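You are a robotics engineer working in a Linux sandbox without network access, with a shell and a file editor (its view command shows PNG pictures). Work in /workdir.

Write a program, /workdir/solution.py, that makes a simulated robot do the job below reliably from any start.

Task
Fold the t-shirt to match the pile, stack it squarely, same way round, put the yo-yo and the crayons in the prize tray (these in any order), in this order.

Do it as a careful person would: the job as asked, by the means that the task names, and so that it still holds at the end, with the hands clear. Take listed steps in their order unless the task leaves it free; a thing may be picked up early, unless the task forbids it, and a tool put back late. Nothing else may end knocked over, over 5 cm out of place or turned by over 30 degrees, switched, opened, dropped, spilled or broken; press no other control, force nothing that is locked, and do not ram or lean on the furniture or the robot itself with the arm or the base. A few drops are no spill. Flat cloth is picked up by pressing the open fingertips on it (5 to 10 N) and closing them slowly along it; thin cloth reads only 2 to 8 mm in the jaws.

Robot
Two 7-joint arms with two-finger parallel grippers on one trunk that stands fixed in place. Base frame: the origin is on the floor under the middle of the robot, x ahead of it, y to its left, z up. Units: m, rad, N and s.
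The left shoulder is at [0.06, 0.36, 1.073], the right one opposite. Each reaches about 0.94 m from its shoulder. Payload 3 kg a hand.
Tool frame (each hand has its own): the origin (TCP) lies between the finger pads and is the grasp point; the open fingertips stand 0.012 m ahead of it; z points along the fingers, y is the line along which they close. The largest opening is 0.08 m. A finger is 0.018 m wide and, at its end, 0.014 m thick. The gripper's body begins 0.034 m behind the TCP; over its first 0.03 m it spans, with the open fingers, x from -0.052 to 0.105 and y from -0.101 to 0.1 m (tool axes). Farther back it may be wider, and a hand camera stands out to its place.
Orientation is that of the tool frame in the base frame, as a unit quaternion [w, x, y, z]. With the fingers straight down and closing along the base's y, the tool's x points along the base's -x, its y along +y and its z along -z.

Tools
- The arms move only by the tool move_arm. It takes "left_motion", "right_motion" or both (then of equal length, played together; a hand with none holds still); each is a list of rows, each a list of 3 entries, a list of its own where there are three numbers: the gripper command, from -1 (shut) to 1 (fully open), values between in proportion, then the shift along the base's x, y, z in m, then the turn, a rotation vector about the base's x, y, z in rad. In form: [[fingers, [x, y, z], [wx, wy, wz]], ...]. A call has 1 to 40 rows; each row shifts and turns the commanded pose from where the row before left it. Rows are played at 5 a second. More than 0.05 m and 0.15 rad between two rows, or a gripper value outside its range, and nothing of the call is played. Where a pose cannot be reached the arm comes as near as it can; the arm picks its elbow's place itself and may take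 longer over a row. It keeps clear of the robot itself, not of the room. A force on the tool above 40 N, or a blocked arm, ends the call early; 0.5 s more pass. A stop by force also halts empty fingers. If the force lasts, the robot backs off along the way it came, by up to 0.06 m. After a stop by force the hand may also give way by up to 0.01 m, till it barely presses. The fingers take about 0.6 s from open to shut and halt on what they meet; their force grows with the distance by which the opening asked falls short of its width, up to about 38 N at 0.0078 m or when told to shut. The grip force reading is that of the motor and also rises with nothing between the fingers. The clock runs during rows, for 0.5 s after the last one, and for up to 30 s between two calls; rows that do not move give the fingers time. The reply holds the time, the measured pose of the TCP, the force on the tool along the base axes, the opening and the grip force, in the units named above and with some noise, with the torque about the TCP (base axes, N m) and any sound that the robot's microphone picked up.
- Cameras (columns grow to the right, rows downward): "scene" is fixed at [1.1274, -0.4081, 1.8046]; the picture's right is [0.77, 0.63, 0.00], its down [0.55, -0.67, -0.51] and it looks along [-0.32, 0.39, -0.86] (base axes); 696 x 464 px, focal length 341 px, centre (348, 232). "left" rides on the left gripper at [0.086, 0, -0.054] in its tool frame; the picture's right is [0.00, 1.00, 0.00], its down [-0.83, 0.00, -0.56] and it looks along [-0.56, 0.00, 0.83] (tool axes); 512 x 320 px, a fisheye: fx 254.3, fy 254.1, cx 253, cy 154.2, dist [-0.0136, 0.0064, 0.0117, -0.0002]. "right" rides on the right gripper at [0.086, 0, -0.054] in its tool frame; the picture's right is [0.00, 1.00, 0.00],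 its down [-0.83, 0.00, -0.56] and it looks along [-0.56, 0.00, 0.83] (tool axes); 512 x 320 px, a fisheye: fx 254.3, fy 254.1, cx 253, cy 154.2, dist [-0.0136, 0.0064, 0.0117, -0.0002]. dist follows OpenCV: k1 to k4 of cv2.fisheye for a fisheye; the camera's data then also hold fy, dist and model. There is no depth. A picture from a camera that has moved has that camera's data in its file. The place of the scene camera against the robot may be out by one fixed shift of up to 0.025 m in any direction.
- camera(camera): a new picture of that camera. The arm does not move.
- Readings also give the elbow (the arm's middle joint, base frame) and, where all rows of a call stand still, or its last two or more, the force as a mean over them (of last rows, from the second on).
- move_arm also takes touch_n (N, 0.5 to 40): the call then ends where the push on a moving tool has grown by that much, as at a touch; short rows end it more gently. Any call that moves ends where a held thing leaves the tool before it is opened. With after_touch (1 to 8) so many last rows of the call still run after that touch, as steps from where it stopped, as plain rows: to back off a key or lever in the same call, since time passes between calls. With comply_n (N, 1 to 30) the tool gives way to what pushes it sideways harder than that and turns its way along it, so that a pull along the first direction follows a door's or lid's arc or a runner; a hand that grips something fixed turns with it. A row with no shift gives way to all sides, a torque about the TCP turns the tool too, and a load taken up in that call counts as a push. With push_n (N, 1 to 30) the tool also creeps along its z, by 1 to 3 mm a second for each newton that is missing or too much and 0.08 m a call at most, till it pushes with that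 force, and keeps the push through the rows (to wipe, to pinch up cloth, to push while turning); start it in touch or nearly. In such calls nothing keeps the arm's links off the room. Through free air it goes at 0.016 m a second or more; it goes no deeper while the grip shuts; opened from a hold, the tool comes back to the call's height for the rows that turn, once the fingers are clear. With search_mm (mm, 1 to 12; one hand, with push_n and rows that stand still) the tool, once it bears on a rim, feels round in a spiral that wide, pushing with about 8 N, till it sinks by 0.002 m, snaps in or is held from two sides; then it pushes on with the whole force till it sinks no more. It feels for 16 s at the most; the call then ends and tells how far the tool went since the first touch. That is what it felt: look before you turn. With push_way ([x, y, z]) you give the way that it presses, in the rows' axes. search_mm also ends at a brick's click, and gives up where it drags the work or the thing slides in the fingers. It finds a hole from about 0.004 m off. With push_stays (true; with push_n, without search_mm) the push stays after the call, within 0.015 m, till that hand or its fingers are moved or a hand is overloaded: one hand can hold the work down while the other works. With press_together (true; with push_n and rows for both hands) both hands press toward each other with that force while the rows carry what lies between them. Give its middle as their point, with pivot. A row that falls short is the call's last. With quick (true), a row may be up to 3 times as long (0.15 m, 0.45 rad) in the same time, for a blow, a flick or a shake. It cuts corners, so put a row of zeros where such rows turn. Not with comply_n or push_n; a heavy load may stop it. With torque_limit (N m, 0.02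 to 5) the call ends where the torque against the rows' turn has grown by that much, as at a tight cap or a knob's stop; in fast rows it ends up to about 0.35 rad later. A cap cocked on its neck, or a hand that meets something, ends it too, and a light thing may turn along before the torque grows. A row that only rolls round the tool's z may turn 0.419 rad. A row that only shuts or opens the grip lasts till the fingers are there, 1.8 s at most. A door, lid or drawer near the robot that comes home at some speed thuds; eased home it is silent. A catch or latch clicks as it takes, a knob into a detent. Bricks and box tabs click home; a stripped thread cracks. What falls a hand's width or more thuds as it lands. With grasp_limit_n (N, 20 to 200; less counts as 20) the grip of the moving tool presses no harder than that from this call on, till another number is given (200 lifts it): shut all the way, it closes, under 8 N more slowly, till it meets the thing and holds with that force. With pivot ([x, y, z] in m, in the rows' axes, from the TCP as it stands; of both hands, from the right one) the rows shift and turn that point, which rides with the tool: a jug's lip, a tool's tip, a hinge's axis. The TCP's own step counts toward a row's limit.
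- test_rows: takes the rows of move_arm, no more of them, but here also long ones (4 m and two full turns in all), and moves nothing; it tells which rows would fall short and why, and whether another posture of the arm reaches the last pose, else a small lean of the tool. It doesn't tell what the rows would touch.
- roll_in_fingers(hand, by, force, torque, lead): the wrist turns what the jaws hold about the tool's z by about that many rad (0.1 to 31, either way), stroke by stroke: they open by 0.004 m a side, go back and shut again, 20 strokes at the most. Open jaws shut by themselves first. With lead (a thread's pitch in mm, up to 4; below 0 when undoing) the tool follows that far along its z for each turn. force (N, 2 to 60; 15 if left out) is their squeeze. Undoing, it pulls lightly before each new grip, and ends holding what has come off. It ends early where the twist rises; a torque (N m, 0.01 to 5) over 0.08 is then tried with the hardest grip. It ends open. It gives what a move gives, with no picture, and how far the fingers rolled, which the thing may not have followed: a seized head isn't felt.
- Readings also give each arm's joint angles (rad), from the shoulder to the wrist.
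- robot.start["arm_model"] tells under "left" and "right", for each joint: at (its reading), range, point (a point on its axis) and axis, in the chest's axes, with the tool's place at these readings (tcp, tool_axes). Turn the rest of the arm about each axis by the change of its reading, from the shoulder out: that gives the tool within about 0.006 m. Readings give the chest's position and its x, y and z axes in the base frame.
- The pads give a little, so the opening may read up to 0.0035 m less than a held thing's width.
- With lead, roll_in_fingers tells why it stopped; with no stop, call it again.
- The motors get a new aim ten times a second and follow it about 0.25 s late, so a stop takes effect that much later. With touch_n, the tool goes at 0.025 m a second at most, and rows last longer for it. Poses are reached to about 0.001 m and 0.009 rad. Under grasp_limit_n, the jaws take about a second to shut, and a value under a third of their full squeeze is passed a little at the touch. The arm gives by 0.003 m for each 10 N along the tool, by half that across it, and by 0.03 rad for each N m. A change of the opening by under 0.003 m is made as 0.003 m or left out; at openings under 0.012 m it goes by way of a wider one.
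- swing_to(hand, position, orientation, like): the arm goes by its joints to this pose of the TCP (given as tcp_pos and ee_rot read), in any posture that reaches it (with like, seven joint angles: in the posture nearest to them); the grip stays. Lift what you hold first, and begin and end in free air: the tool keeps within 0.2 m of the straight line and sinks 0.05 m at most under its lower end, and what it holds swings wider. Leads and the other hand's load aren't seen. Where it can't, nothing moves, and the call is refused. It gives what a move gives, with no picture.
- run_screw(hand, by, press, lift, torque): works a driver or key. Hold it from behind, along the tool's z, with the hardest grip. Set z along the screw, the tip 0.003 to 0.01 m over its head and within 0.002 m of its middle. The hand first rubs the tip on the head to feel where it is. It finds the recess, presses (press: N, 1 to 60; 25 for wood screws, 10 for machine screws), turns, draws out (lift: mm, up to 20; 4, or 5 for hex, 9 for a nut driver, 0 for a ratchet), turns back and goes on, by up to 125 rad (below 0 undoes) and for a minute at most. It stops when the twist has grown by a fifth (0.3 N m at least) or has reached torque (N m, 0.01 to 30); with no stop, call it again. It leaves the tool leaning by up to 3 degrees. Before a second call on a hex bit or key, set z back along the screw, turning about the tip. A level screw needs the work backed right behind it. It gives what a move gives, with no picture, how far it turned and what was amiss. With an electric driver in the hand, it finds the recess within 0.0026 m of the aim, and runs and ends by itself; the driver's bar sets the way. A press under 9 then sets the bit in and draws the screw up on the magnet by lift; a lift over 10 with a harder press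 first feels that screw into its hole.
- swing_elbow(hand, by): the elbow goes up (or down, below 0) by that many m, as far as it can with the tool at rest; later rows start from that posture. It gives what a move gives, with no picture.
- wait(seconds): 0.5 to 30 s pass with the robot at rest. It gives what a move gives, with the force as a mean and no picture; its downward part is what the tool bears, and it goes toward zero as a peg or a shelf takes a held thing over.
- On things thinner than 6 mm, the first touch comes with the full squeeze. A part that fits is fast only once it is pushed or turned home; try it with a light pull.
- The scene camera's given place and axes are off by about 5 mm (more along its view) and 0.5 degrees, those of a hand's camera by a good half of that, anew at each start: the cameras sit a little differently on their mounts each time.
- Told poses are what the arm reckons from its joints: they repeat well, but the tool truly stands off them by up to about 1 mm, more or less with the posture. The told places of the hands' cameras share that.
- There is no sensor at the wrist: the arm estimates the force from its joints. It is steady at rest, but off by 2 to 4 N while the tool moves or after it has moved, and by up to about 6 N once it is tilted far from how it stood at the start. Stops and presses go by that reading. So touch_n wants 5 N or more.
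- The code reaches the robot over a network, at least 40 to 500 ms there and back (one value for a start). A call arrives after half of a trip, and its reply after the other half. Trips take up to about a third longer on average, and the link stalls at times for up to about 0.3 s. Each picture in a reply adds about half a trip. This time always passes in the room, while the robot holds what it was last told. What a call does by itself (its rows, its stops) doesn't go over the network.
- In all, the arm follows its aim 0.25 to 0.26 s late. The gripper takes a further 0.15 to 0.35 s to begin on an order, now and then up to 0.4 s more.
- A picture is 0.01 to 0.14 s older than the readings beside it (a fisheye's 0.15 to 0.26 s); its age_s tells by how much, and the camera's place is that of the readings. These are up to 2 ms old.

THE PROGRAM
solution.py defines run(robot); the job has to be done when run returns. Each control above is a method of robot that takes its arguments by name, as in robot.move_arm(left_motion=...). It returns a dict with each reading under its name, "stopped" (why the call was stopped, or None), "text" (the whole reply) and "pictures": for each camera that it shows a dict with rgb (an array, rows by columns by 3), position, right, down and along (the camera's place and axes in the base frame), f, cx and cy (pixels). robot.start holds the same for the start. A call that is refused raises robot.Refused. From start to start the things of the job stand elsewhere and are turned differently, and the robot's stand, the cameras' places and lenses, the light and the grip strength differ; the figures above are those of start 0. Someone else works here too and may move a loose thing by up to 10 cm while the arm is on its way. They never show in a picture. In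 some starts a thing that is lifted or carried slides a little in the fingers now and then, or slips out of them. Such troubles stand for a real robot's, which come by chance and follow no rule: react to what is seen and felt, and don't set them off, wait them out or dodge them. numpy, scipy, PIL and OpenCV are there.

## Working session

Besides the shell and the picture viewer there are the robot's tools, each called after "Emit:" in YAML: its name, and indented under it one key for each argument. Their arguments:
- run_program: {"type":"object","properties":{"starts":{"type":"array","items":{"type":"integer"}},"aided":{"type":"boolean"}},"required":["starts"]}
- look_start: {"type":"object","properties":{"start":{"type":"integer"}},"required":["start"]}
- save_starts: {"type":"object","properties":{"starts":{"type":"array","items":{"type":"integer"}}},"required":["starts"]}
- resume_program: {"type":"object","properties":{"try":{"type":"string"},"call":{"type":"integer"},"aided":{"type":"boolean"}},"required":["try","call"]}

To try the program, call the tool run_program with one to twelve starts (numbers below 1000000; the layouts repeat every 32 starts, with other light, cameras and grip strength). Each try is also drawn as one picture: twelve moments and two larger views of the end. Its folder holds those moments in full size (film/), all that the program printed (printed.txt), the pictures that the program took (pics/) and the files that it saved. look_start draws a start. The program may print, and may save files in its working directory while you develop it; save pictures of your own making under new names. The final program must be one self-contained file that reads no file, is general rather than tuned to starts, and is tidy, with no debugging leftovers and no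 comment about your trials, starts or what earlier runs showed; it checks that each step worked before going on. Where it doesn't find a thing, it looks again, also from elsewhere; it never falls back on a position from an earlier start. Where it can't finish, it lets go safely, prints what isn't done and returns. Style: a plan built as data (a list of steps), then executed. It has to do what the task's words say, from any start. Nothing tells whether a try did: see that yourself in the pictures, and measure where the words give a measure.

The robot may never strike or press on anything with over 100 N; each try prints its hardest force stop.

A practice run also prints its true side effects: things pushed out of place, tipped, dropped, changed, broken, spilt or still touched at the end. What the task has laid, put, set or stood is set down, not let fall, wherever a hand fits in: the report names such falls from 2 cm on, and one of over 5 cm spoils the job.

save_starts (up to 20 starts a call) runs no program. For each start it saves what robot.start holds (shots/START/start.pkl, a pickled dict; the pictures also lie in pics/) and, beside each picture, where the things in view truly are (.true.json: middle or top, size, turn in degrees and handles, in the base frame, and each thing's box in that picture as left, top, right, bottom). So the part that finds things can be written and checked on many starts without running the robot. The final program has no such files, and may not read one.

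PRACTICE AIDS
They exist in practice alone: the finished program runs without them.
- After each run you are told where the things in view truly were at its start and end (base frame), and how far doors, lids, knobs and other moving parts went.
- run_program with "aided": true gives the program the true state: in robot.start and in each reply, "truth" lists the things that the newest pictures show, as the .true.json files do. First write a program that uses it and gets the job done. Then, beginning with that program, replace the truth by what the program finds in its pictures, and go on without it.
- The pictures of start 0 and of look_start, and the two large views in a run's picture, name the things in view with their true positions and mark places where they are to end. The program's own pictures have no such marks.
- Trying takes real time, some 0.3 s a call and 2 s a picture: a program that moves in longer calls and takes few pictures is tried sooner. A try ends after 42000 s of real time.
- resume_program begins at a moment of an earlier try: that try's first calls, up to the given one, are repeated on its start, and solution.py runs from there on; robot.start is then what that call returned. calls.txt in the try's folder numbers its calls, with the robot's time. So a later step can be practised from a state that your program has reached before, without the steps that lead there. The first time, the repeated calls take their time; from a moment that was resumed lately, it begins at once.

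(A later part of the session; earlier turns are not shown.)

Emit:
run_program:
  starts: [293,403,404,405,406,407,408,409,410,411,412,413]

```text
start 293: the program ran to its end; ended at 616 s after 218 calls; force stops 0; side effects: none; picture: runs/048_start293/film.png
truly, at the start (base frame, m): orange t-shirt middle [0.507, 0.005, 0.757], its own corners (two of the hem, then the upper outer ends) [[0.535, -0.048, 0.736], [0.486, -0.026, 0.732], [0.539, 0.017, 0.731], [0.362, -0.009, 0.737]], the middle of its top edge [0.465, 0.042, 0.732], 20% lying open; yo-yo middle [0.62, -0.086, 0.746], turned -106.0 degrees; tray top [0.872, -0.599, 0.734], turned -103.0 degrees; crayons middle [0.67, 0.067, 0.74], turned -91.0 degrees; pizza box leaflet middle [0.856, 0.015, 0.863], turned -84.0 degrees
truly, at the end (base frame, m): orange t-shirt middle [0.532, -0.712, 0.784], its own corners (two of the hem, then the upper outer ends) [[0.65, -0.633, 0.779], [0.667, -0.732, 0.784], [0.562, -0.694, 0.783], [0.587, -0.689, 0.781]], the middle of its top edge [0.637, -0.674, 0.784], 29% lying open; yo-yo middle [0.857, -0.566, 0.75], turned -41.0 degrees; tray top [0.88, -0.603, 0.734], turned -102.0 degrees; crayons middle [0.877, -0.637, 0.744], turned -5.0 degrees
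Trouble: something is in the way of the crayons
Trouble: something is in the way of the crayons
All done.

start 403: the program ran to its end; ended at 774 s after 252 calls; force stops 0; side effects: none; picture: runs/048_start403/film.png
truly, at the start (base frame, m): orange t-shirt middle [0.467, 0.15, 0.764], its own corners (two of the hem, then the upper outer ends) [[0.486, 0.093, 0.744], [0.441, 0.123, 0.74], [0.501, 0.157, 0.739], [0.321, 0.159, 0.745]], the middle of its top edge [0.431, 0.193, 0.74], 20% lying open; yo-yo middle [0.658, 0.1, 0.754], turned -107.0 degrees; tray top [0.76, -0.482, 0.742], turned -118.0 degrees; crayons middle [0.692, 0.218, 0.748], turned -69.0 degrees; pizza box leaflet middle [0.854, 0.171, 0.871], turned -88.0 degrees
truly, at the end (base frame, m): orange t-shirt middle [0.481, -0.518, 0.795], its own corners (two of the hem, then the upper outer ends) [[0.57, -0.409, 0.789], [0.61, -0.519, 0.783], [0.505, -0.52, 0.792], [0.526, -0.499, 0.793]], the middle of its top edge [0.593, -0.492, 0.787], 27% lying open; yo-yo middle [0.777, -0.458, 0.758], turned 94.0 degrees; tray top [0.76, -0.482, 0.742], turned -118.0 degrees; crayons middle [0.745, -0.515, 0.752], turned -51.0 degrees
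Trouble: the shirt does not lie neatly
All done.

start 404: the program ran to its end; ended at 575 s after 233 calls; force stops 0; side effects: none; picture: runs/048_start404/film.png
truly, at the start (base frame, m): orange t-shirt middle [0.514, 0.213, 0.769], its own corners (two of the hem, then the upper outer ends) [[0.528, 0.155, 0.748], [0.486, 0.189, 0.744], [0.548, 0.217, 0.744], [0.369, 0.235, 0.75]], the middle of its top edge [0.482, 0.259, 0.744], 21% lying open; yo-yo middle [0.691, 0.168, 0.759], turned 97.0 degrees; tray top [0.869, -0.375, 0.747], turned -80.0 degrees; crayons middle [0.753, 0.338, 0.753], turned -56.0 degrees; folded orange t-shirt middle [0.525, -0.437, 0.774], turned -94.0 degrees; pizza box leaflet middle [0.917, 0.217, 0.875], turned -90.0 degrees
truly, at the end (base frame, m): orange t-shirt middle [0.525, -0.445, 0.798], its own corners (two of the hem, then the upper outer ends) [[0.648, -0.36, 0.795], [0.644, -0.498, 0.786], [0.559, -0.463, 0.789], [0.564, -0.44, 0.791]], the middle of its top edge [0.638, -0.467, 0.786], 29% lying open; yo-yo middle [0.857, -0.341, 0.763], turned -152.0 degrees; tray top [0.869, -0.377, 0.747], turned -80.0 degrees; crayons middle [0.872, -0.414, 0.757], turned 27.0 degrees
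Trouble: the crayons is not between the fingers
Trouble: a move ended early (stopped in row 4 (right hand): the held thing left the tool; the commanded pose is now the measured one)
Trouble: a move ended early (stopped in row 5 (right hand): the held thing left the tool; the commanded pose is now the measured one)
Trouble: a move ended early (stopped in row 11 (right hand): the held thing left the tool; the commanded pose is now the measured one)
All done.

start 405: the program ran to its end; ended at 489 s after 182 calls; force stops 0; side effects: none; picture: runs/048_start405/film.png
truly, at the start (base frame, m): orange t-shirt middle [0.581, 0.139, 0.774], its own corners (two of the hem, then the upper outer ends) [[0.605, 0.084, 0.754], [0.558, 0.11, 0.75], [0.615, 0.149, 0.749], [0.435, 0.135, 0.755]], the middle of its top edge [0.542, 0.178, 0.75], 21% lying open; yo-yo middle [0.749, 0.012, 0.764], turned -65.0 degrees; tray top [0.892, -0.49, 0.752], turned -106.0 degrees; crayons middle [0.83, 0.144, 0.758], turned -95.0 degrees; folded orange t-shirt middle [0.547, -0.512, 0.779], turned -78.0 degrees; folded orange t-shirt middle [0.549, -0.514, 0.758], turned -81.0 degrees; prize tray middle [0.892, -0.49, 0.763], turned -106.0 degrees
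truly, at the end (base frame, m): orange t-shirt middle [0.55, -0.52, 0.805], its own corners (two of the hem, then the upper outer ends) [[0.628, -0.423, 0.795], [0.676, -0.544, 0.796], [0.595, -0.52, 0.807], [0.594, -0.491, 0.807]], the middle of its top edge [0.666, -0.5, 0.797], 27% lying open; yo-yo middle [0.872, -0.526, 0.768], turned -20.0 degrees; tray top [0.888, -0.491, 0.752], turned -106.0 degrees; crayons middle [0.908, -0.461, 0.762], turned -16.0 degrees
All done.

start 406: the program ran to its end; ended at 958 s after 381 calls; force stops 0; side effects: none; picture: runs/048_start406/film.png
truly, at the start (base frame, m): orange t-shirt middle [0.448, 0.119, 0.768], its own corners (two of the hem, then the upper outer ends) [[0.488, 0.074, 0.747], [0.435, 0.084, 0.743], [0.477, 0.139, 0.743], [0.31, 0.07, 0.749]], the middle of its top edge [0.399, 0.144, 0.743], 20% lying open; yo-yo middle [0.605, 0.04, 0.758], turned -77.0 degrees; tray top [0.66, -0.607, 0.746], turned -82.0 degrees; crayons middle [0.678, 0.257, 0.752], turned 108.0 degrees; pizza box leaflet middle [0.844, 0.112, 0.874], turned -91.0 degrees
truly, at the end (base frame, m): orange t-shirt middle [0.419, -0.496, 0.8], its own corners (two of the hem, then the upper outer ends) [[0.531, -0.45, 0.791], [0.523, -0.507, 0.798], [0.455, -0.489, 0.789], [0.467, -0.443, 0.796]], the middle of its top edge [0.524, -0.493, 0.791], 22% lying open; yo-yo middle [0.705, -0.632, 0.762], turned -131.0 degrees; tray top [0.727, -0.657, 0.746], turned -50.0 degrees; crayons middle [0.752, -0.675, 0.756], turned -154.0 degrees
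Trouble: a move ended early (stopped in row 5 (left hand): the held thing left the tool; the commanded pose is now the measured one)
Trouble: a move ended early (stopped in row 12 (right hand): the held thing left the tool; the commanded pose is now the measured one)
Trouble: something is in the way of the yo-yo
Trouble: something is in the way of the yo-yo
Trouble: something is in the way of the yo-yo
Trouble: something is in the way of the yo-yo
Trouble: something is in the way of the yo-yo
Trouble: something is in the way of the yo-yo
Trouble: something is in the way of the yo-yo
Trouble: the yo-yo is not in the tray
Trouble: the yo-yo is not between the fingers
All done.

start 407: the program ran to its end; ended at 520 s after 183 calls; force stops 0; side effects: none; picture: runs/048_start407/film.png
truly, at the start (base frame, m): orange t-shirt middle [0.598, 0.187, 0.772], its own corners (two of the hem, then the upper outer ends) [[0.632, 0.138, 0.751], [0.581, 0.154, 0.747], [0.629, 0.204, 0.747], [0.456, 0.156, 0.753]], the middle of its top edge [0.552, 0.219, 0.747], 20% lying open; yo-yo middle [0.824, 0.075, 0.762], turned -123.0 degrees; tray top [0.803, -0.42, 0.75], turned -92.0 degrees; crayons middle [0.78, 0.288, 0.756], turned -12.0 degrees; pizza box leaflet middle [0.985, 0.159, 0.878], turned -90.0 degrees
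truly, at the end (base frame, m): orange t-shirt middle [0.587, -0.521, 0.803], its own corners (two of the hem, then the upper outer ends) [[0.712, -0.447, 0.793], [0.674, -0.548, 0.808], [0.617, -0.566, 0.814], [0.638, -0.481, 0.795]], the middle of its top edge [0.704, -0.521, 0.793], 27% lying open; yo-yo middle [0.805, -0.456, 0.766], turned 107.0 degrees; tray top [0.805, -0.426, 0.75], turned -91.0 degrees; crayons middle [0.808, -0.388, 0.76], turned 23.0 degrees
All done.

start 408: the program ran to its end; ended at 521 s after 193 calls; force stops 0; side effects: none; picture: runs/048_start408/film.png
truly, at the start (base frame, m): orange t-shirt middle [0.59, 0.145, 0.771], its own corners (two of the hem, then the upper outer ends) [[0.616, 0.091, 0.75], [0.568, 0.115, 0.746], [0.623, 0.156, 0.746], [0.444, 0.137, 0.752]], the middle of its top edge [0.55, 0.184, 0.746], 20% lying open; yo-yo middle [0.79, 0.054, 0.761], turned -92.0 degrees; tray top [0.914, -0.55, 0.749], turned -100.0 degrees; crayons middle [0.727, 0.266, 0.755], turned -52.0 degrees; folded orange t-shirt middle [0.633, -0.536, 0.776], turned -90.0 degrees; folded orange t-shirt middle [0.631, -0.547, 0.755], turned -93.0 degrees
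truly, at the end (base frame, m): orange t-shirt middle [0.653, -0.541, 0.799], its own corners (two of the hem, then the upper outer ends) [[0.775, -0.446, 0.8], [0.773, -0.56, 0.797], [0.701, -0.543, 0.792], [0.711, -0.521, 0.796]], the middle of its top edge [0.762, -0.543, 0.79], 28% lying open; yo-yo middle [0.896, -0.515, 0.765], turned -100.0 degrees; tray top [0.914, -0.55, 0.749], turned -100.0 degrees; crayons middle [0.907, -0.585, 0.759], turned 170.0 degrees
All done.

start 409: the program ran to its end; ended at 667 s after 271 calls; force stops 0; side effects: none; picture: runs/048_start409/film.png
truly, at the start (base frame, m): orange t-shirt middle [0.476, 0.149, 0.763], its own corners (two of the hem, then the upper outer ends) [[0.5, 0.095, 0.742], [0.453, 0.12, 0.738], [0.509, 0.16, 0.738], [0.33, 0.144, 0.744]], the middle of its top edge [0.436, 0.188, 0.738], 20% lying open; yo-yo middle [0.717, 0.103, 0.753], turned -106.0 degrees; tray top [0.806, -0.494, 0.741], turned -89.0 degrees; crayons middle [0.694, 0.315, 0.747], turned -134.0 degrees; folded orange t-shirt middle [0.518, -0.459, 0.768], turned -96.0 degrees; pizza box leaflet middle [0.89, 0.153, 0.869], turned -88.0 degrees; folded orange t-shirt middle [0.515, -0.474, 0.747], turned -99.0 degrees
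truly, at the end (base frame, m): orange t-shirt middle [0.522, -0.462, 0.79], its own corners (two of the hem, then the upper outer ends) [[0.656, -0.398, 0.785], [0.646, -0.522, 0.792], [0.561, -0.464, 0.784], [0.579, -0.415, 0.783]], the middle of its top edge [0.637, -0.483, 0.789], 29% lying open; yo-yo middle [0.806, -0.535, 0.757], turned -55.0 degrees; tray top [0.806, -0.494, 0.741], turned -89.0 degrees; crayons middle [0.807, -0.46, 0.751], turned -180.0 degrees
Trouble: a move ended early (stopped in row 7 (left hand): the held thing left the tool; the commanded pose is now the measured one)
Trouble: a move ended early (stopped in row 5 (right hand): the held thing left the tool; the commanded pose is now the measured one)
Trouble: a move ended early (stopped in row 32 (right hand): the held thing left the tool; the commanded pose is now the measured one)
Trouble: the crayons is not between the fingers
Trouble: the crayons is not between the fingers
Trouble: the crayons is not between the fingers
Trouble: the crayons is not between the fingers
Trouble: the crayons is not between the fingers
Trouble: a move ended early (stopped in row 8 (right hand): the held thing left the tool; the commanded pose is now the measured one)
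Trouble: the crayons is not in the tray
All done.

start 410: the program ran to its end; ended at 458 s after 171 calls; force stops 0; side effects: none; picture: runs/048_start410/film.png
truly, at the start (base frame, m): orange t-shirt middle [0.53, 0.122, 0.769], its own corners (two of the hem, then the upper outer ends) [[0.563, 0.073, 0.749], [0.512, 0.09, 0.745], [0.561, 0.139, 0.744], [0.387, 0.093, 0.75]], the middle of its top edge [0.485, 0.155, 0.745], 20% lying open; yo-yo middle [0.76, 0.02, 0.759], turned 4.0 degrees; tray top [0.78, -0.558, 0.747], turned -130.0 degrees; crayons middle [0.682, 0.242, 0.753], turned 4.0 degrees; folded orange t-shirt middle [0.473, -0.541, 0.774], turned -87.0 degrees; folded orange t-shirt middle [0.475, -0.545, 0.753], turned -90.0 degrees; pizza box leaflet middle [0.92, 0.049, 0.876], turned -93.0 degrees; prize tray middle [0.78, -0.558, 0.758], turned -130.0 degrees
truly, at the end (base frame, m): orange t-shirt middle [0.462, -0.552, 0.8], its own corners (two of the hem, then the upper outer ends) [[0.591, -0.502, 0.793], [0.56, -0.605, 0.796], [0.458, -0.564, 0.791], [0.517, -0.549, 0.79]], the middle of its top edge [0.579, -0.556, 0.797], 28% lying open; yo-yo middle [0.8, -0.54, 0.763], turned 0.0 degrees; tray top [0.778, -0.56, 0.747], turned -130.0 degrees; crayons middle [0.758, -0.594, 0.757], turned -36.0 degrees
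All done.

start 411: the program ran to its end; ended at 535 s after 207 calls; force stops 0; side effects: none; picture: runs/048_start411/film.png
truly, at the start (base frame, m): orange t-shirt middle [0.401, 0.224, 0.76], its own corners (two of the hem, then the upper outer ends) [[0.434, 0.174, 0.739], [0.383, 0.192, 0.735], [0.432, 0.24, 0.735], [0.258, 0.196, 0.741]], the middle of its top edge [0.356, 0.257, 0.735], 20% lying open; yo-yo middle [0.633, 0.166, 0.75], turned 6.0 degrees; tray top [0.771, -0.508, 0.738], turned -63.0 degrees; crayons middle [0.641, 0.322, 0.744], turned -76.0 degrees; pizza box leaflet middle [0.796, 0.223, 0.866], turned -83.0 degrees; folded orange t-shirt middle [0.483, -0.414, 0.765], turned -83.0 degrees
truly, at the end (base frame, m): orange t-shirt middle [0.483, -0.422, 0.79], its own corners (two of the hem, then the upper outer ends) [[0.589, -0.369, 0.783], [0.61, -0.441, 0.78], [0.519, -0.392, 0.788], [0.518, -0.38, 0.791]], the middle of its top edge [0.597, -0.416, 0.78], 26% lying open; yo-yo middle [0.79, -0.549, 0.754], turned 53.0 degrees; tray top [0.77, -0.509, 0.738], turned -63.0 degrees; crayons middle [0.754, -0.486, 0.748], turned -130.0 degrees
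Trouble: a move ended early (stopped in row 22 (right hand): the held thing left the tool; the commanded pose is now the measured one)
All done.

start 412: the program ran to its end; ended at 423 s after 155 calls; force stops 0; side effects: none; picture: runs/048_start412/film.png
truly, at the start (base frame, m): orange t-shirt middle [0.524, 0.35, 0.765], its own corners (two of the hem, then the upper outer ends) [[0.545, 0.294, 0.744], [0.499, 0.322, 0.74], [0.558, 0.358, 0.74], [0.378, 0.354, 0.745]], the middle of its top edge [0.487, 0.391, 0.74], 21% lying open; yo-yo middle [0.623, 0.207, 0.754], turned -94.0 degrees; tray top [0.679, -0.324, 0.742], turned -113.0 degrees; crayons middle [0.665, 0.442, 0.748], turned -55.0 degrees; folded orange t-shirt middle [0.416, -0.386, 0.77], turned -93.0 degrees; prize tray middle [0.679, -0.324, 0.753], turned -113.0 degrees; folded orange t-shirt middle [0.413, -0.396, 0.749], turned -96.0 degrees
truly, at the end (base frame, m): orange t-shirt middle [0.407, -0.386, 0.794], its own corners (two of the hem, then the upper outer ends) [[0.526, -0.36, 0.789], [0.533, -0.47, 0.788], [0.438, -0.378, 0.798], [0.459, -0.353, 0.796]], the middle of its top edge [0.522, -0.398, 0.786], 27% lying open; yo-yo middle [0.66, -0.362, 0.758], turned -69.0 degrees; tray top [0.679, -0.324, 0.742], turned -113.0 degrees; crayons middle [0.69, -0.289, 0.752], turned -46.0 degrees
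All done.

start 413: the program ran to its end; ended at 568 s after 206 calls; force stops 0; side effects: none; picture: runs/048_start413/film.png
truly, at the start (base frame, m): orange t-shirt middle [0.517, 0.234, 0.76], its own corners (two of the hem, then the upper outer ends) [[0.543, 0.18, 0.739], [0.494, 0.204, 0.735], [0.55, 0.246, 0.735], [0.371, 0.225, 0.741]], the middle of its top edge [0.476, 0.272, 0.735], 20% lying open; yo-yo middle [0.681, 0.092, 0.75], turned -80.0 degrees; tray top [0.814, -0.529, 0.738], turned -105.0 degrees; crayons middle [0.686, 0.308, 0.744], turned -110.0 degrees; pizza box leaflet middle [0.885, 0.158, 0.866], turned -89.0 degrees
truly, at the end (base frame, m): orange t-shirt middle [0.493, -0.487, 0.789], its own corners (two of the hem, then the upper outer ends) [[0.627, -0.449, 0.786], [0.6, -0.529, 0.785], [0.519, -0.49, 0.789], [0.557, -0.445, 0.791]], the middle of its top edge [0.605, -0.526, 0.788], 27% lying open; yo-yo middle [0.82, -0.506, 0.754], turned -45.0 degrees; tray top [0.814, -0.529, 0.738], turned -105.0 degrees; crayons middle [0.805, -0.565, 0.748], turned -174.0 degrees
Trouble: a move ended early (stopped in row 23 (right hand): the held thing left the tool; the commanded pose is now the measured one)
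All done.
```

```bash
cd /workdir; ls runs | tail -15; cat src/h_toys.py
```

```text
047_start400
047_start401
047_start402
048_start293
048_start403
048_start404
048_start405
048_start406
048_start407
048_start408
048_start409
048_start410
048_start411
048_start412
048_start413


# ---------------------------------------------------------------- the toys

TOY_FORCE, TOY_GRIP = 20, 0.018
# A toy is set down on the tray's floor, or let go just over it where the rim is in the way of a far-leaning hand.
TRAY_FLOORS = (0.004, 0.012, 0.02)
# A toy in a corner of the tray has its middle this far from the edges.
NOOK = 0.042
CARRY_HEIGHT = 0.042
LIFTED = np.array([0, 0, CARRY_HEIGHT, 0, 0, 0])


def is_round(toy):
    return toy.size[0] < 1.3 * toy.size[1]


def rim_of(toy):
    """Points round a toy, from its middle."""
    if is_round(toy):
        return way(np.arange(8) * np.pi / 4) * toy.size[1] / 2
    return along_edges(toy.corners(), 0.02) - toy.centre


def lies_within(tray, toy):
    return tray.outside(toy.centre + rim_of(toy)).max() < 0.004


def strain(hand, position, lean):
    """The cost of reaching beyond what is easy; it is over 1 for what is out of reach."""
    return 4 * overstretch(hand, position, lean) + 10 * (overstretch(hand, position, lean, UTMOST_STRETCH) > 0)


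class Job(Stacker):
    def locate(self, name, picture):
        """Updates a thing's place from a picture that shows the whole of it."""
        view = picture.from_above(self.table.z + 0.7 * HEIGHT[name])
        found = [blob for blob in things_in(view, name, self.table.from_edge > -0.02)[:1] if wholly_seen(blob, view)]
        if found:
            self.table.things[name] = Box.around(GRID[found[0]])
            log('   found', name, self.table.things[name]); draw(self, picture, None, along_edges(self.table.things[name].corners(), 0.008), 0.7 * HEIGHT[name], self.table.things[name].centre, (150, 120))  #dbg
        return bool(found)

    def find(self, name):
        last, extent = self.table.things[name].centre, self.table.extent
        sweep = [(extent.place(extent.size * share), 0.55) for share in product((0.1, -0.2), (0.25, 0, -0.25))]
        for target, height in [(last, 0.32), (last + [0.05, 0], 0.55), *sweep]:
            if self.locate(name, self.look(target, height)):
                if length(self.table.things[name].centre - target) > 0.04 or height > 0.4:
                    self.locate(name, self.look(self.table.things[name].centre, 0.32))
                return self.table.things[name]
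        raise Trouble(f'the {name} is not in sight')

    def find_toys(self):
        return {name: self.find(name) for name in TOYS}

    def grasps(self, name, hand):
        """The best ways to take the toy across its width, one for each tilt of the hand: (cost, tilt, pose).

        A hand that leans far out may also take it short of its middle."""
        toy, found = self.table.things[name], []
        closings = way(np.arange(0, np.pi, np.pi / 12) if is_round(toy) else np.array([toy.angle + np.pi / 2]))
        yaws = np.concatenate([yaws_for(hand, toy.centre, closing) for closing in closings])
        off_middle = np.clip(0.011 - reach_to_spare(hand, toy.centre, RAISED_REACH), 0.25 * toy.size[0] - 0.003, 0.022)
        for tilt, short in [*product(np.arange(-0.7, 0.45, 0.1), [0]), *product((-0.7, -0.6, -0.45), [off_middle])]:
            poses = [np.r_[toy.centre + short * way(yaw), self.table.z + TOY_GRIP, yaw, tilt * way(yaw)]
                     for yaw in yaws]
            costs = [strain(hand, pose[:3], pose[4:]) + 10 * self.table.clash(pose, WIDE_OPEN, [name])
                     + 0.004 * abs(pose[3] - middle_yaw(hand, pose)) for pose in poses]
            if min(costs) < 1:
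                found.append((min(costs) + 0.03 * abs(tilt) + short, tilt, poses[np.argmin(costs)]))
        return found

    def plan_carry(self, name, places, misfit, floors=(0,)):
        """The best (cost, hand, pose to take, pose to put) for moving a toy to one of the places, keeping it level.

        misfit(places, rim) rates the places, given the outline of the toy and the fingers about its middle.
        The floors are the heights at which it may be let go."""
        toy, plans = self.table.things[name], []
        for hand in SIDE:
            for (cost, tilt, take), twist in product(self.grasps(name, hand), np.arange(-2.55, 2.6, 0.15)):
                yaw = middle_yaw(hand, places.mean(0)) + twist
                put = np.r_[turned(take[:2] - toy.centre, yaw - take[3]), take[2], yaw, tilt * way(yaw)]
                fingers = Box(put[:2], np.array([0.022, toy.size[1] + 0.04]), yaw).corners()
                fits = (cost + misfit(places, np.vstack([turned(rim_of(toy), yaw - take[3]), fingers]))
                        + 0.002 * abs(yaw - take[3]))
                fits += 10 * (np.abs(yaw - middle_yaw(hand, places)) > YAW_PLAY)
                for floor in floors:
                    shifts = at_height(places, floor)
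                    costs = fits + 3 * (floor - floors[0]) + strain(hand, put[:3] + shifts, put[4:])
                    best = np.argsort(costs)[:25]
                    if costs[best[0]] < min([1] + [plan[0] for plan in plans]):
                        costs = costs[best] + 20 * self.table.clash(put, toy.size[1] + 0.008, [name], shifts[best])
                        plans.append((costs.min(), hand, take, put + np.pad(shifts[best[costs.argmin()]], (0, 3))))
        return min(plans, key=lambda plan: plan[0], default=None)

    def draw_nearer(self, name):
        """Presses lightly on a toy that cannot be taken where it lies, and slides it toward the robot."""
        arms, table, toy = self.arms, self.table, self.table.things[name]
        hand = min(SIDE, key=lambda hand: length(toy.centre - SHOULDER[hand][:2]))
        outward, middle = bearing(toy.centre - SHOULDER[hand][:2]), middle_yaw(hand, toy.centre)
        spots = toy.centre + np.vstack([[0, 0], rim_of(Box(toy.centre, toy.size - 0.03, toy.angle))])

        def cost(pose):
            barred = table.clash(pose, 0, [name]) > 0 or abs(pose[3] - middle) > YAW_PLAY
            return (strain(hand, pose[:3], pose[4:]) + 10 * barred + length(pose[:2] - toy.centre)
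                    + 0.1 * length(pose[4:] - 0.7 * way(outward)))
        top = table.z + HEIGHT[name]
        press = min((np.r_[spot, top + fingertip_drop(tilt), middle + wrap(angle + np.pi - middle), tilt * way(angle)]
                     for spot, tilt, angle in product(spots, (0.55, 0.7, 0.82), angles_about(outward, 0.6))), key=cost)

        def freedom(shift):
            on_the_way = np.outer((0.5, 1), shift)
            room = table.room(toy.centre + on_the_way[:, :2], [name]).min()
            return min(0.06, room) - 5 * table.clash(press, 0, [name], on_the_way).max()
        pull = max(at_height(-0.11 * way(angles_about(outward, 0.6)), 0), key=freedom)
        log('draw_nearer', name, hand, press, pull)  #dbg
        if cost(press) > 1:
            raise OutOfReach(f'no hand gets at the {name}')
        arms.gap[hand] = 0.015
        arms.travel({**ASIDE, hand: shifted(hand, press, [0, 0, 0.02])}, table.z + 0.14)
        if not arms.move({hand: press - [0, 0, 0.008, 0, 0, 0]}, speed=0.008, touch_n=5):
            raise Trouble(f'the fingers did not meet the {name}')
        arms.move({hand: arms.pose(hand) + np.pad(pull, (0, 3))}, speed=0.04, push_n=5, push_way=[0, 0, -1])
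        arms.move({hand: arms.pose(hand) + LIFTED}, speed=0.1)
        toy.centre = toy.centre + pull[:2]

    def draw_tray_in(self):
        """Where the hands do not reach two of the tray's corners, one hooks its near rim and draws it in a little."""
        arms, table, tray = self.arms, self.table, self.find('tray')
        hand = max(SIDE, key=lambda hand: reach_to_spare(hand, tray.centre))
        if np.sum(reach_to_spare(hand, tray.corners(NOOK), RAISED_REACH) > 0) > 1:
            return
        face = tray.facing(bearing(tray.centre - SHOULDER[hand][:2]))
        inside = at_height(face.place([0.026 - face.size[0] / 2, 0]), table.z + HEIGHT['tray'])
        middle = middle_yaw(hand, inside)
        yaw = middle + np.clip(wrap(face.angle + np.pi - middle), -YAW_PLAY, YAW_PLAY)
        hook = pose_at(hand, inside, yaw, limits=UTMOST_STRETCH)
        path = [hook, hook - np.pad(0.036 * way(face.angle), (0, 4))]
        log('draw_tray_in', hook, strain(hand, hook[:3], hook[4:]), [table.clash(pose, PINCH_GAP, ['tray']) for pose in path])  #dbg
        if strain(hand, inside, hook[4:]) < 1 and not any(table.clash(pose, PINCH_GAP, ['tray']) for pose in path):
            arms.gap[hand] = PINCH_GAP
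            arms.travel({**ASIDE, hand: hook + LIFTED}, table.z + 0.14)
            arms.move({hand: path}, speed=0.02, touch_n=10)
            arms.move({hand: arms.pose(hand) + LIFTED}, speed=0.05)

    def way_between(self, name, hand, take, put):
        """Poses low over the table, by way of a point that keeps hand and toy off other things."""
        vias = np.vstack([(take + put)[:2] / 2, GRID[::16, ::16][self.table.from_edge[::16, ::16] > 0.03]])
        costs, poses = 0.01 * (length(vias - take[:2]) + length(vias - put[:2])), []
        for share in np.linspace(0, 1, 13):
            pose = take + share * (put - take) + LIFTED
            pose[4:] = turned(take[4:], pose[3] - take[3])
            shifts = at_height((vias - vias[0]) * (1 - abs(2 * share - 1)), 0)
            places = pose[:3] + shifts
            costs += (self.table.clash(pose, WIDE_OPEN, [name], shifts - [0, 0, 0.01])
                      + 3 * overstretch(hand, places, pose[4:]))
            for cloth in ['pile'] if self.on_pile else ['pile', 'shirt']:
                costs += np.maximum(0.055 - self.table.things[cloth].outside(places[:, :2]), 0)
            poses.append(pose + np.pad(shifts, ((0, 0), (0, 3))))
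        return np.array(poses)[:, costs.argmin()]

    def check_grip(self, name, hand):
        if (abs(self.arms.width(hand) - self.table.things[name].size[1]) > 0.015
                or 'left the tool' in self.arms.reading['text']):
            raise Trouble(f'the {name} is not in the jaws')

    def set_down(self, name, hand, put):
        """Lowers the hand. Where it meets something, it tries again a little nearer to the tray's middle."""
        arms, tray = self.arms, self.table.things['tray']
        inward = -np.sign(tray.local(put[:2]))
        low_enough = max(put[2] + 0.0065, self.table.z + TOY_GRIP + 0.021 * is_round(self.table.things[name]))
        for nudge in np.array([[0, 0], [0.007, 0.007], [0.007, -0.007]]):
            spot = put + np.pad(turned(nudge * inward, tray.angle), (0, 4))
            if nudge.any():
                arms.move({hand: [arms.pose(hand) + LIFTED / 4, spot + LIFTED]}, speed=0.05)
            arms.move({hand: spot - [0, 0, 0.001, 0, 0, 0]}, speed=0.012, touch_n=7)
            if arms.pose(hand)[2] < low_enough:
                return True
            self.check_grip(name, hand)
        return False

    def carry(self, name, hand, take, put):
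        arms, toy = self.arms, self.table.things[name]
        log('carry', name, hand, take, put)  #dbg
        arms.gap[hand] = WIDE_OPEN
        arms.travel({**ASIDE, hand: shifted(hand, take, -0.06 * tool_axes(take)[:, 2])}, self.table.z + 0.14)
        arms.move({hand: take}, speed=0.02, touch_n=10)
        view = arms.picture(hand).from_above(take[2])
        between = view['seen'] & (length(GRID - toy.centre) < 0.02)
        log('   between', between.sum(), view['table'][between].sum())  #dbg
        if length((arms.pose(hand) - take)[:3]) > 0.006 or (view['table'] & between).sum() > 0.6 * between.sum():
            raise Trouble(f'the {name} is not between the fingers')
        arms.jaws([hand], 0, grasp_limit_n=TOY_FORCE)
        self.check_grip(name, hand)
        arms.move({hand: self.way_between(name, hand, take, put)}, speed=0.15, ease=2)
        self.check_grip(name, hand)
        if not self.set_down(name, hand, put):
            arms.move({hand: self.way_between(name, hand, put, take) + LIFTED / 2}, speed=0.15, ease=2)
            raise Trouble(f'something is in the way of the {name}')
        arms.jaws([hand], arms.width(hand) + 0.01)
        arms.move({hand: arms.pose(hand) + 1.5 * LIFTED}, speed=0.1)
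        turn = put[3] - take[3]
        self.table.things[name] = Box(put[:2] + turned(toy.centre - take[:2], turn), toy.size, toy.angle + turn)

    def put_in_tray(self, name):
        """The first toy has to leave room for the second. Where no hand reaches both a toy and the tray, the toy is
        passed on by way of the table."""
        others, shifted_in_tray = [self.table.things[other] for other in TOYS if other != name], False
        for _ in range(6):
            tray, toy = self.find('tray'), self.find(name)
            nearest = max(SIDE, key=lambda hand: reach_to_spare(hand, tray.centre))
            nooks, is_first = tray.corners(NOOK), any(tray.outside(other.centre) > 0 for other in others)
            remote = 4 * np.maximum(0.03 - reach_to_spare(nearest, nooks), 0)

            def room_left(outlines):
                return length(outlines[..., None, :] - nooks).min(-2)

            def in_tray(spots, rim):
                outline = spots[:, None] + rim
                margins = [tray.size[i] / 2 - 0.005 - np.abs(tray.local(outline)[..., i]).max(1) for i in (0, 1)]
                margins = np.array(margins + [other.outside(outline).min(1) for other in others])
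                tight = 10 * np.maximum(0.003 - margins, 0) + np.maximum(0.011 - margins, 0)
                hogging = np.interp(room_left(outline), (0, 0.047, 0.06), (0.24, 0.006, 0)) + remote - remote.min()
                return tight.sum(0) + is_first * hogging.min(-1)

            def on_table(spots, rim):
                spare = np.minimum(self.table.room(spots, [name]), reach_to_spare(nearest, spots, UPRIGHT_REACH))
                return 3 * np.maximum(0.13 - spare, 0) + 0.02 * length(spots - tray.centre)
            inside = tray.outside(toy.centre) < -0.012
            leaves_room = not is_first or room_left(toy.centre + rim_of(toy)).max() > 0.036
            if inside and (shifted_in_tray or leaves_room and lies_within(tray, toy)):
                return
            plan = self.plan_carry(name, GRID[::2, ::2][tray.outside(GRID[::2, ::2]) < -0.02], in_tray, TRAY_FLOORS)
            hard_to_take = (reach_to_spare(nearest, toy.centre, UPRIGHT_REACH) < 0.08
                            or self.table.room(toy.centre, [name]) < 0.08)
            if hard_to_take and not inside and (not plan or plan[0] > 0.08):
                plan = self.plan_carry(name, GRID[::8, ::8][self.table.from_edge[::8, ::8] > 0.1], on_table)
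            log('plan', plan)  #dbg
            shifted_in_tray = inside
            if inside and (not plan or plan[0] > 0.25):
                return
            if plan:
                self.carry(name, *plan[1:])
            elif hard_to_take:
                self.draw_nearer(name)
            else:
                raise OutOfReach('the tray is out of reach')
        raise Trouble(f'the {name} is not in the tray')

    def check_tray(self):
        tray = self.find('tray')
        for name, toy in self.find_toys().items():
            if not lies_within(tray, toy):
                raise Trouble(f'the {name} is not in the tray')

    def back_off(self):
        """Sets down what the hands hold and takes them away."""
        arms = self.arms
        for hand in SIDE:
            if not arms.gap[hand] and arms.width(hand) > 0.025:
                arms.touch_down(hand, arms.pose(hand)[2] - self.table.z - 0.015)
        holding = [hand for hand in SIDE if not arms.gap[hand] and arms.pose(hand)[2] > self.table.z + 0.1]
        if holding:
            arms.move({hand: shifted(hand, arms.pose(hand), [0, 0, self.table.z + 0.09 - arms.pose(hand)[2]])
                       for hand in holding}, speed=0.12)
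        if shut := [hand for hand in SIDE if not arms.gap[hand]]:
            self.let_go(shut)

    def choose_work_area(self):
        misfit, neck, angle = self.lay_site(('right', 'left'), self.fold_line(-1), self.home.centre, TOYS)
        if misfit > WORST_MISFIT:
            raise Trouble('there is no room within reach to spread the shirt')
        self.work_area = Box.around(neck + turned(PATTERN, angle), angle)

    def clear_work_area(self):
        """Moves aside any toy that lies where the shirt is to be spread."""
        area, heap = self.work_area, self.table.things['shirt']
        lane = Box.around(np.vstack([self.home.corners(), (self.berth or self.home).corners()]))
        places = GRID[::8, ::8][self.table.from_edge[::8, ::8] > 0.05]
        places = places[np.minimum(heap.outside(places), lane.outside(places)) > 0.08]
        for name in 3 * TOYS:
            if area.outside(self.table.things[name].corners()).min() < 0.04:
                toy = self.find(name)

                def misfit(spots, rim):
                    outline = spots[:, None] + rim
                    return (np.maximum(0.12 - area.outside(outline).min(1), 0) + 0.03 * length(spots - toy.centre)
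                            + 3 * np.maximum(0.035 - self.table.room(outline, [name]).min(1), 0))
                plan = self.plan_carry(name, places, misfit)
                log('park', name, area, plan)  #dbg
                if plan and area.outside(plan[3][:2]) > area.outside(toy.centre) + 0.02:
                    self.carry(name, *plan[1:])

    def withdraw(self):
        self.arms.travel(ASIDE, self.table.z + 0.2 if self.table else LOOKOUT['left'][2])
```

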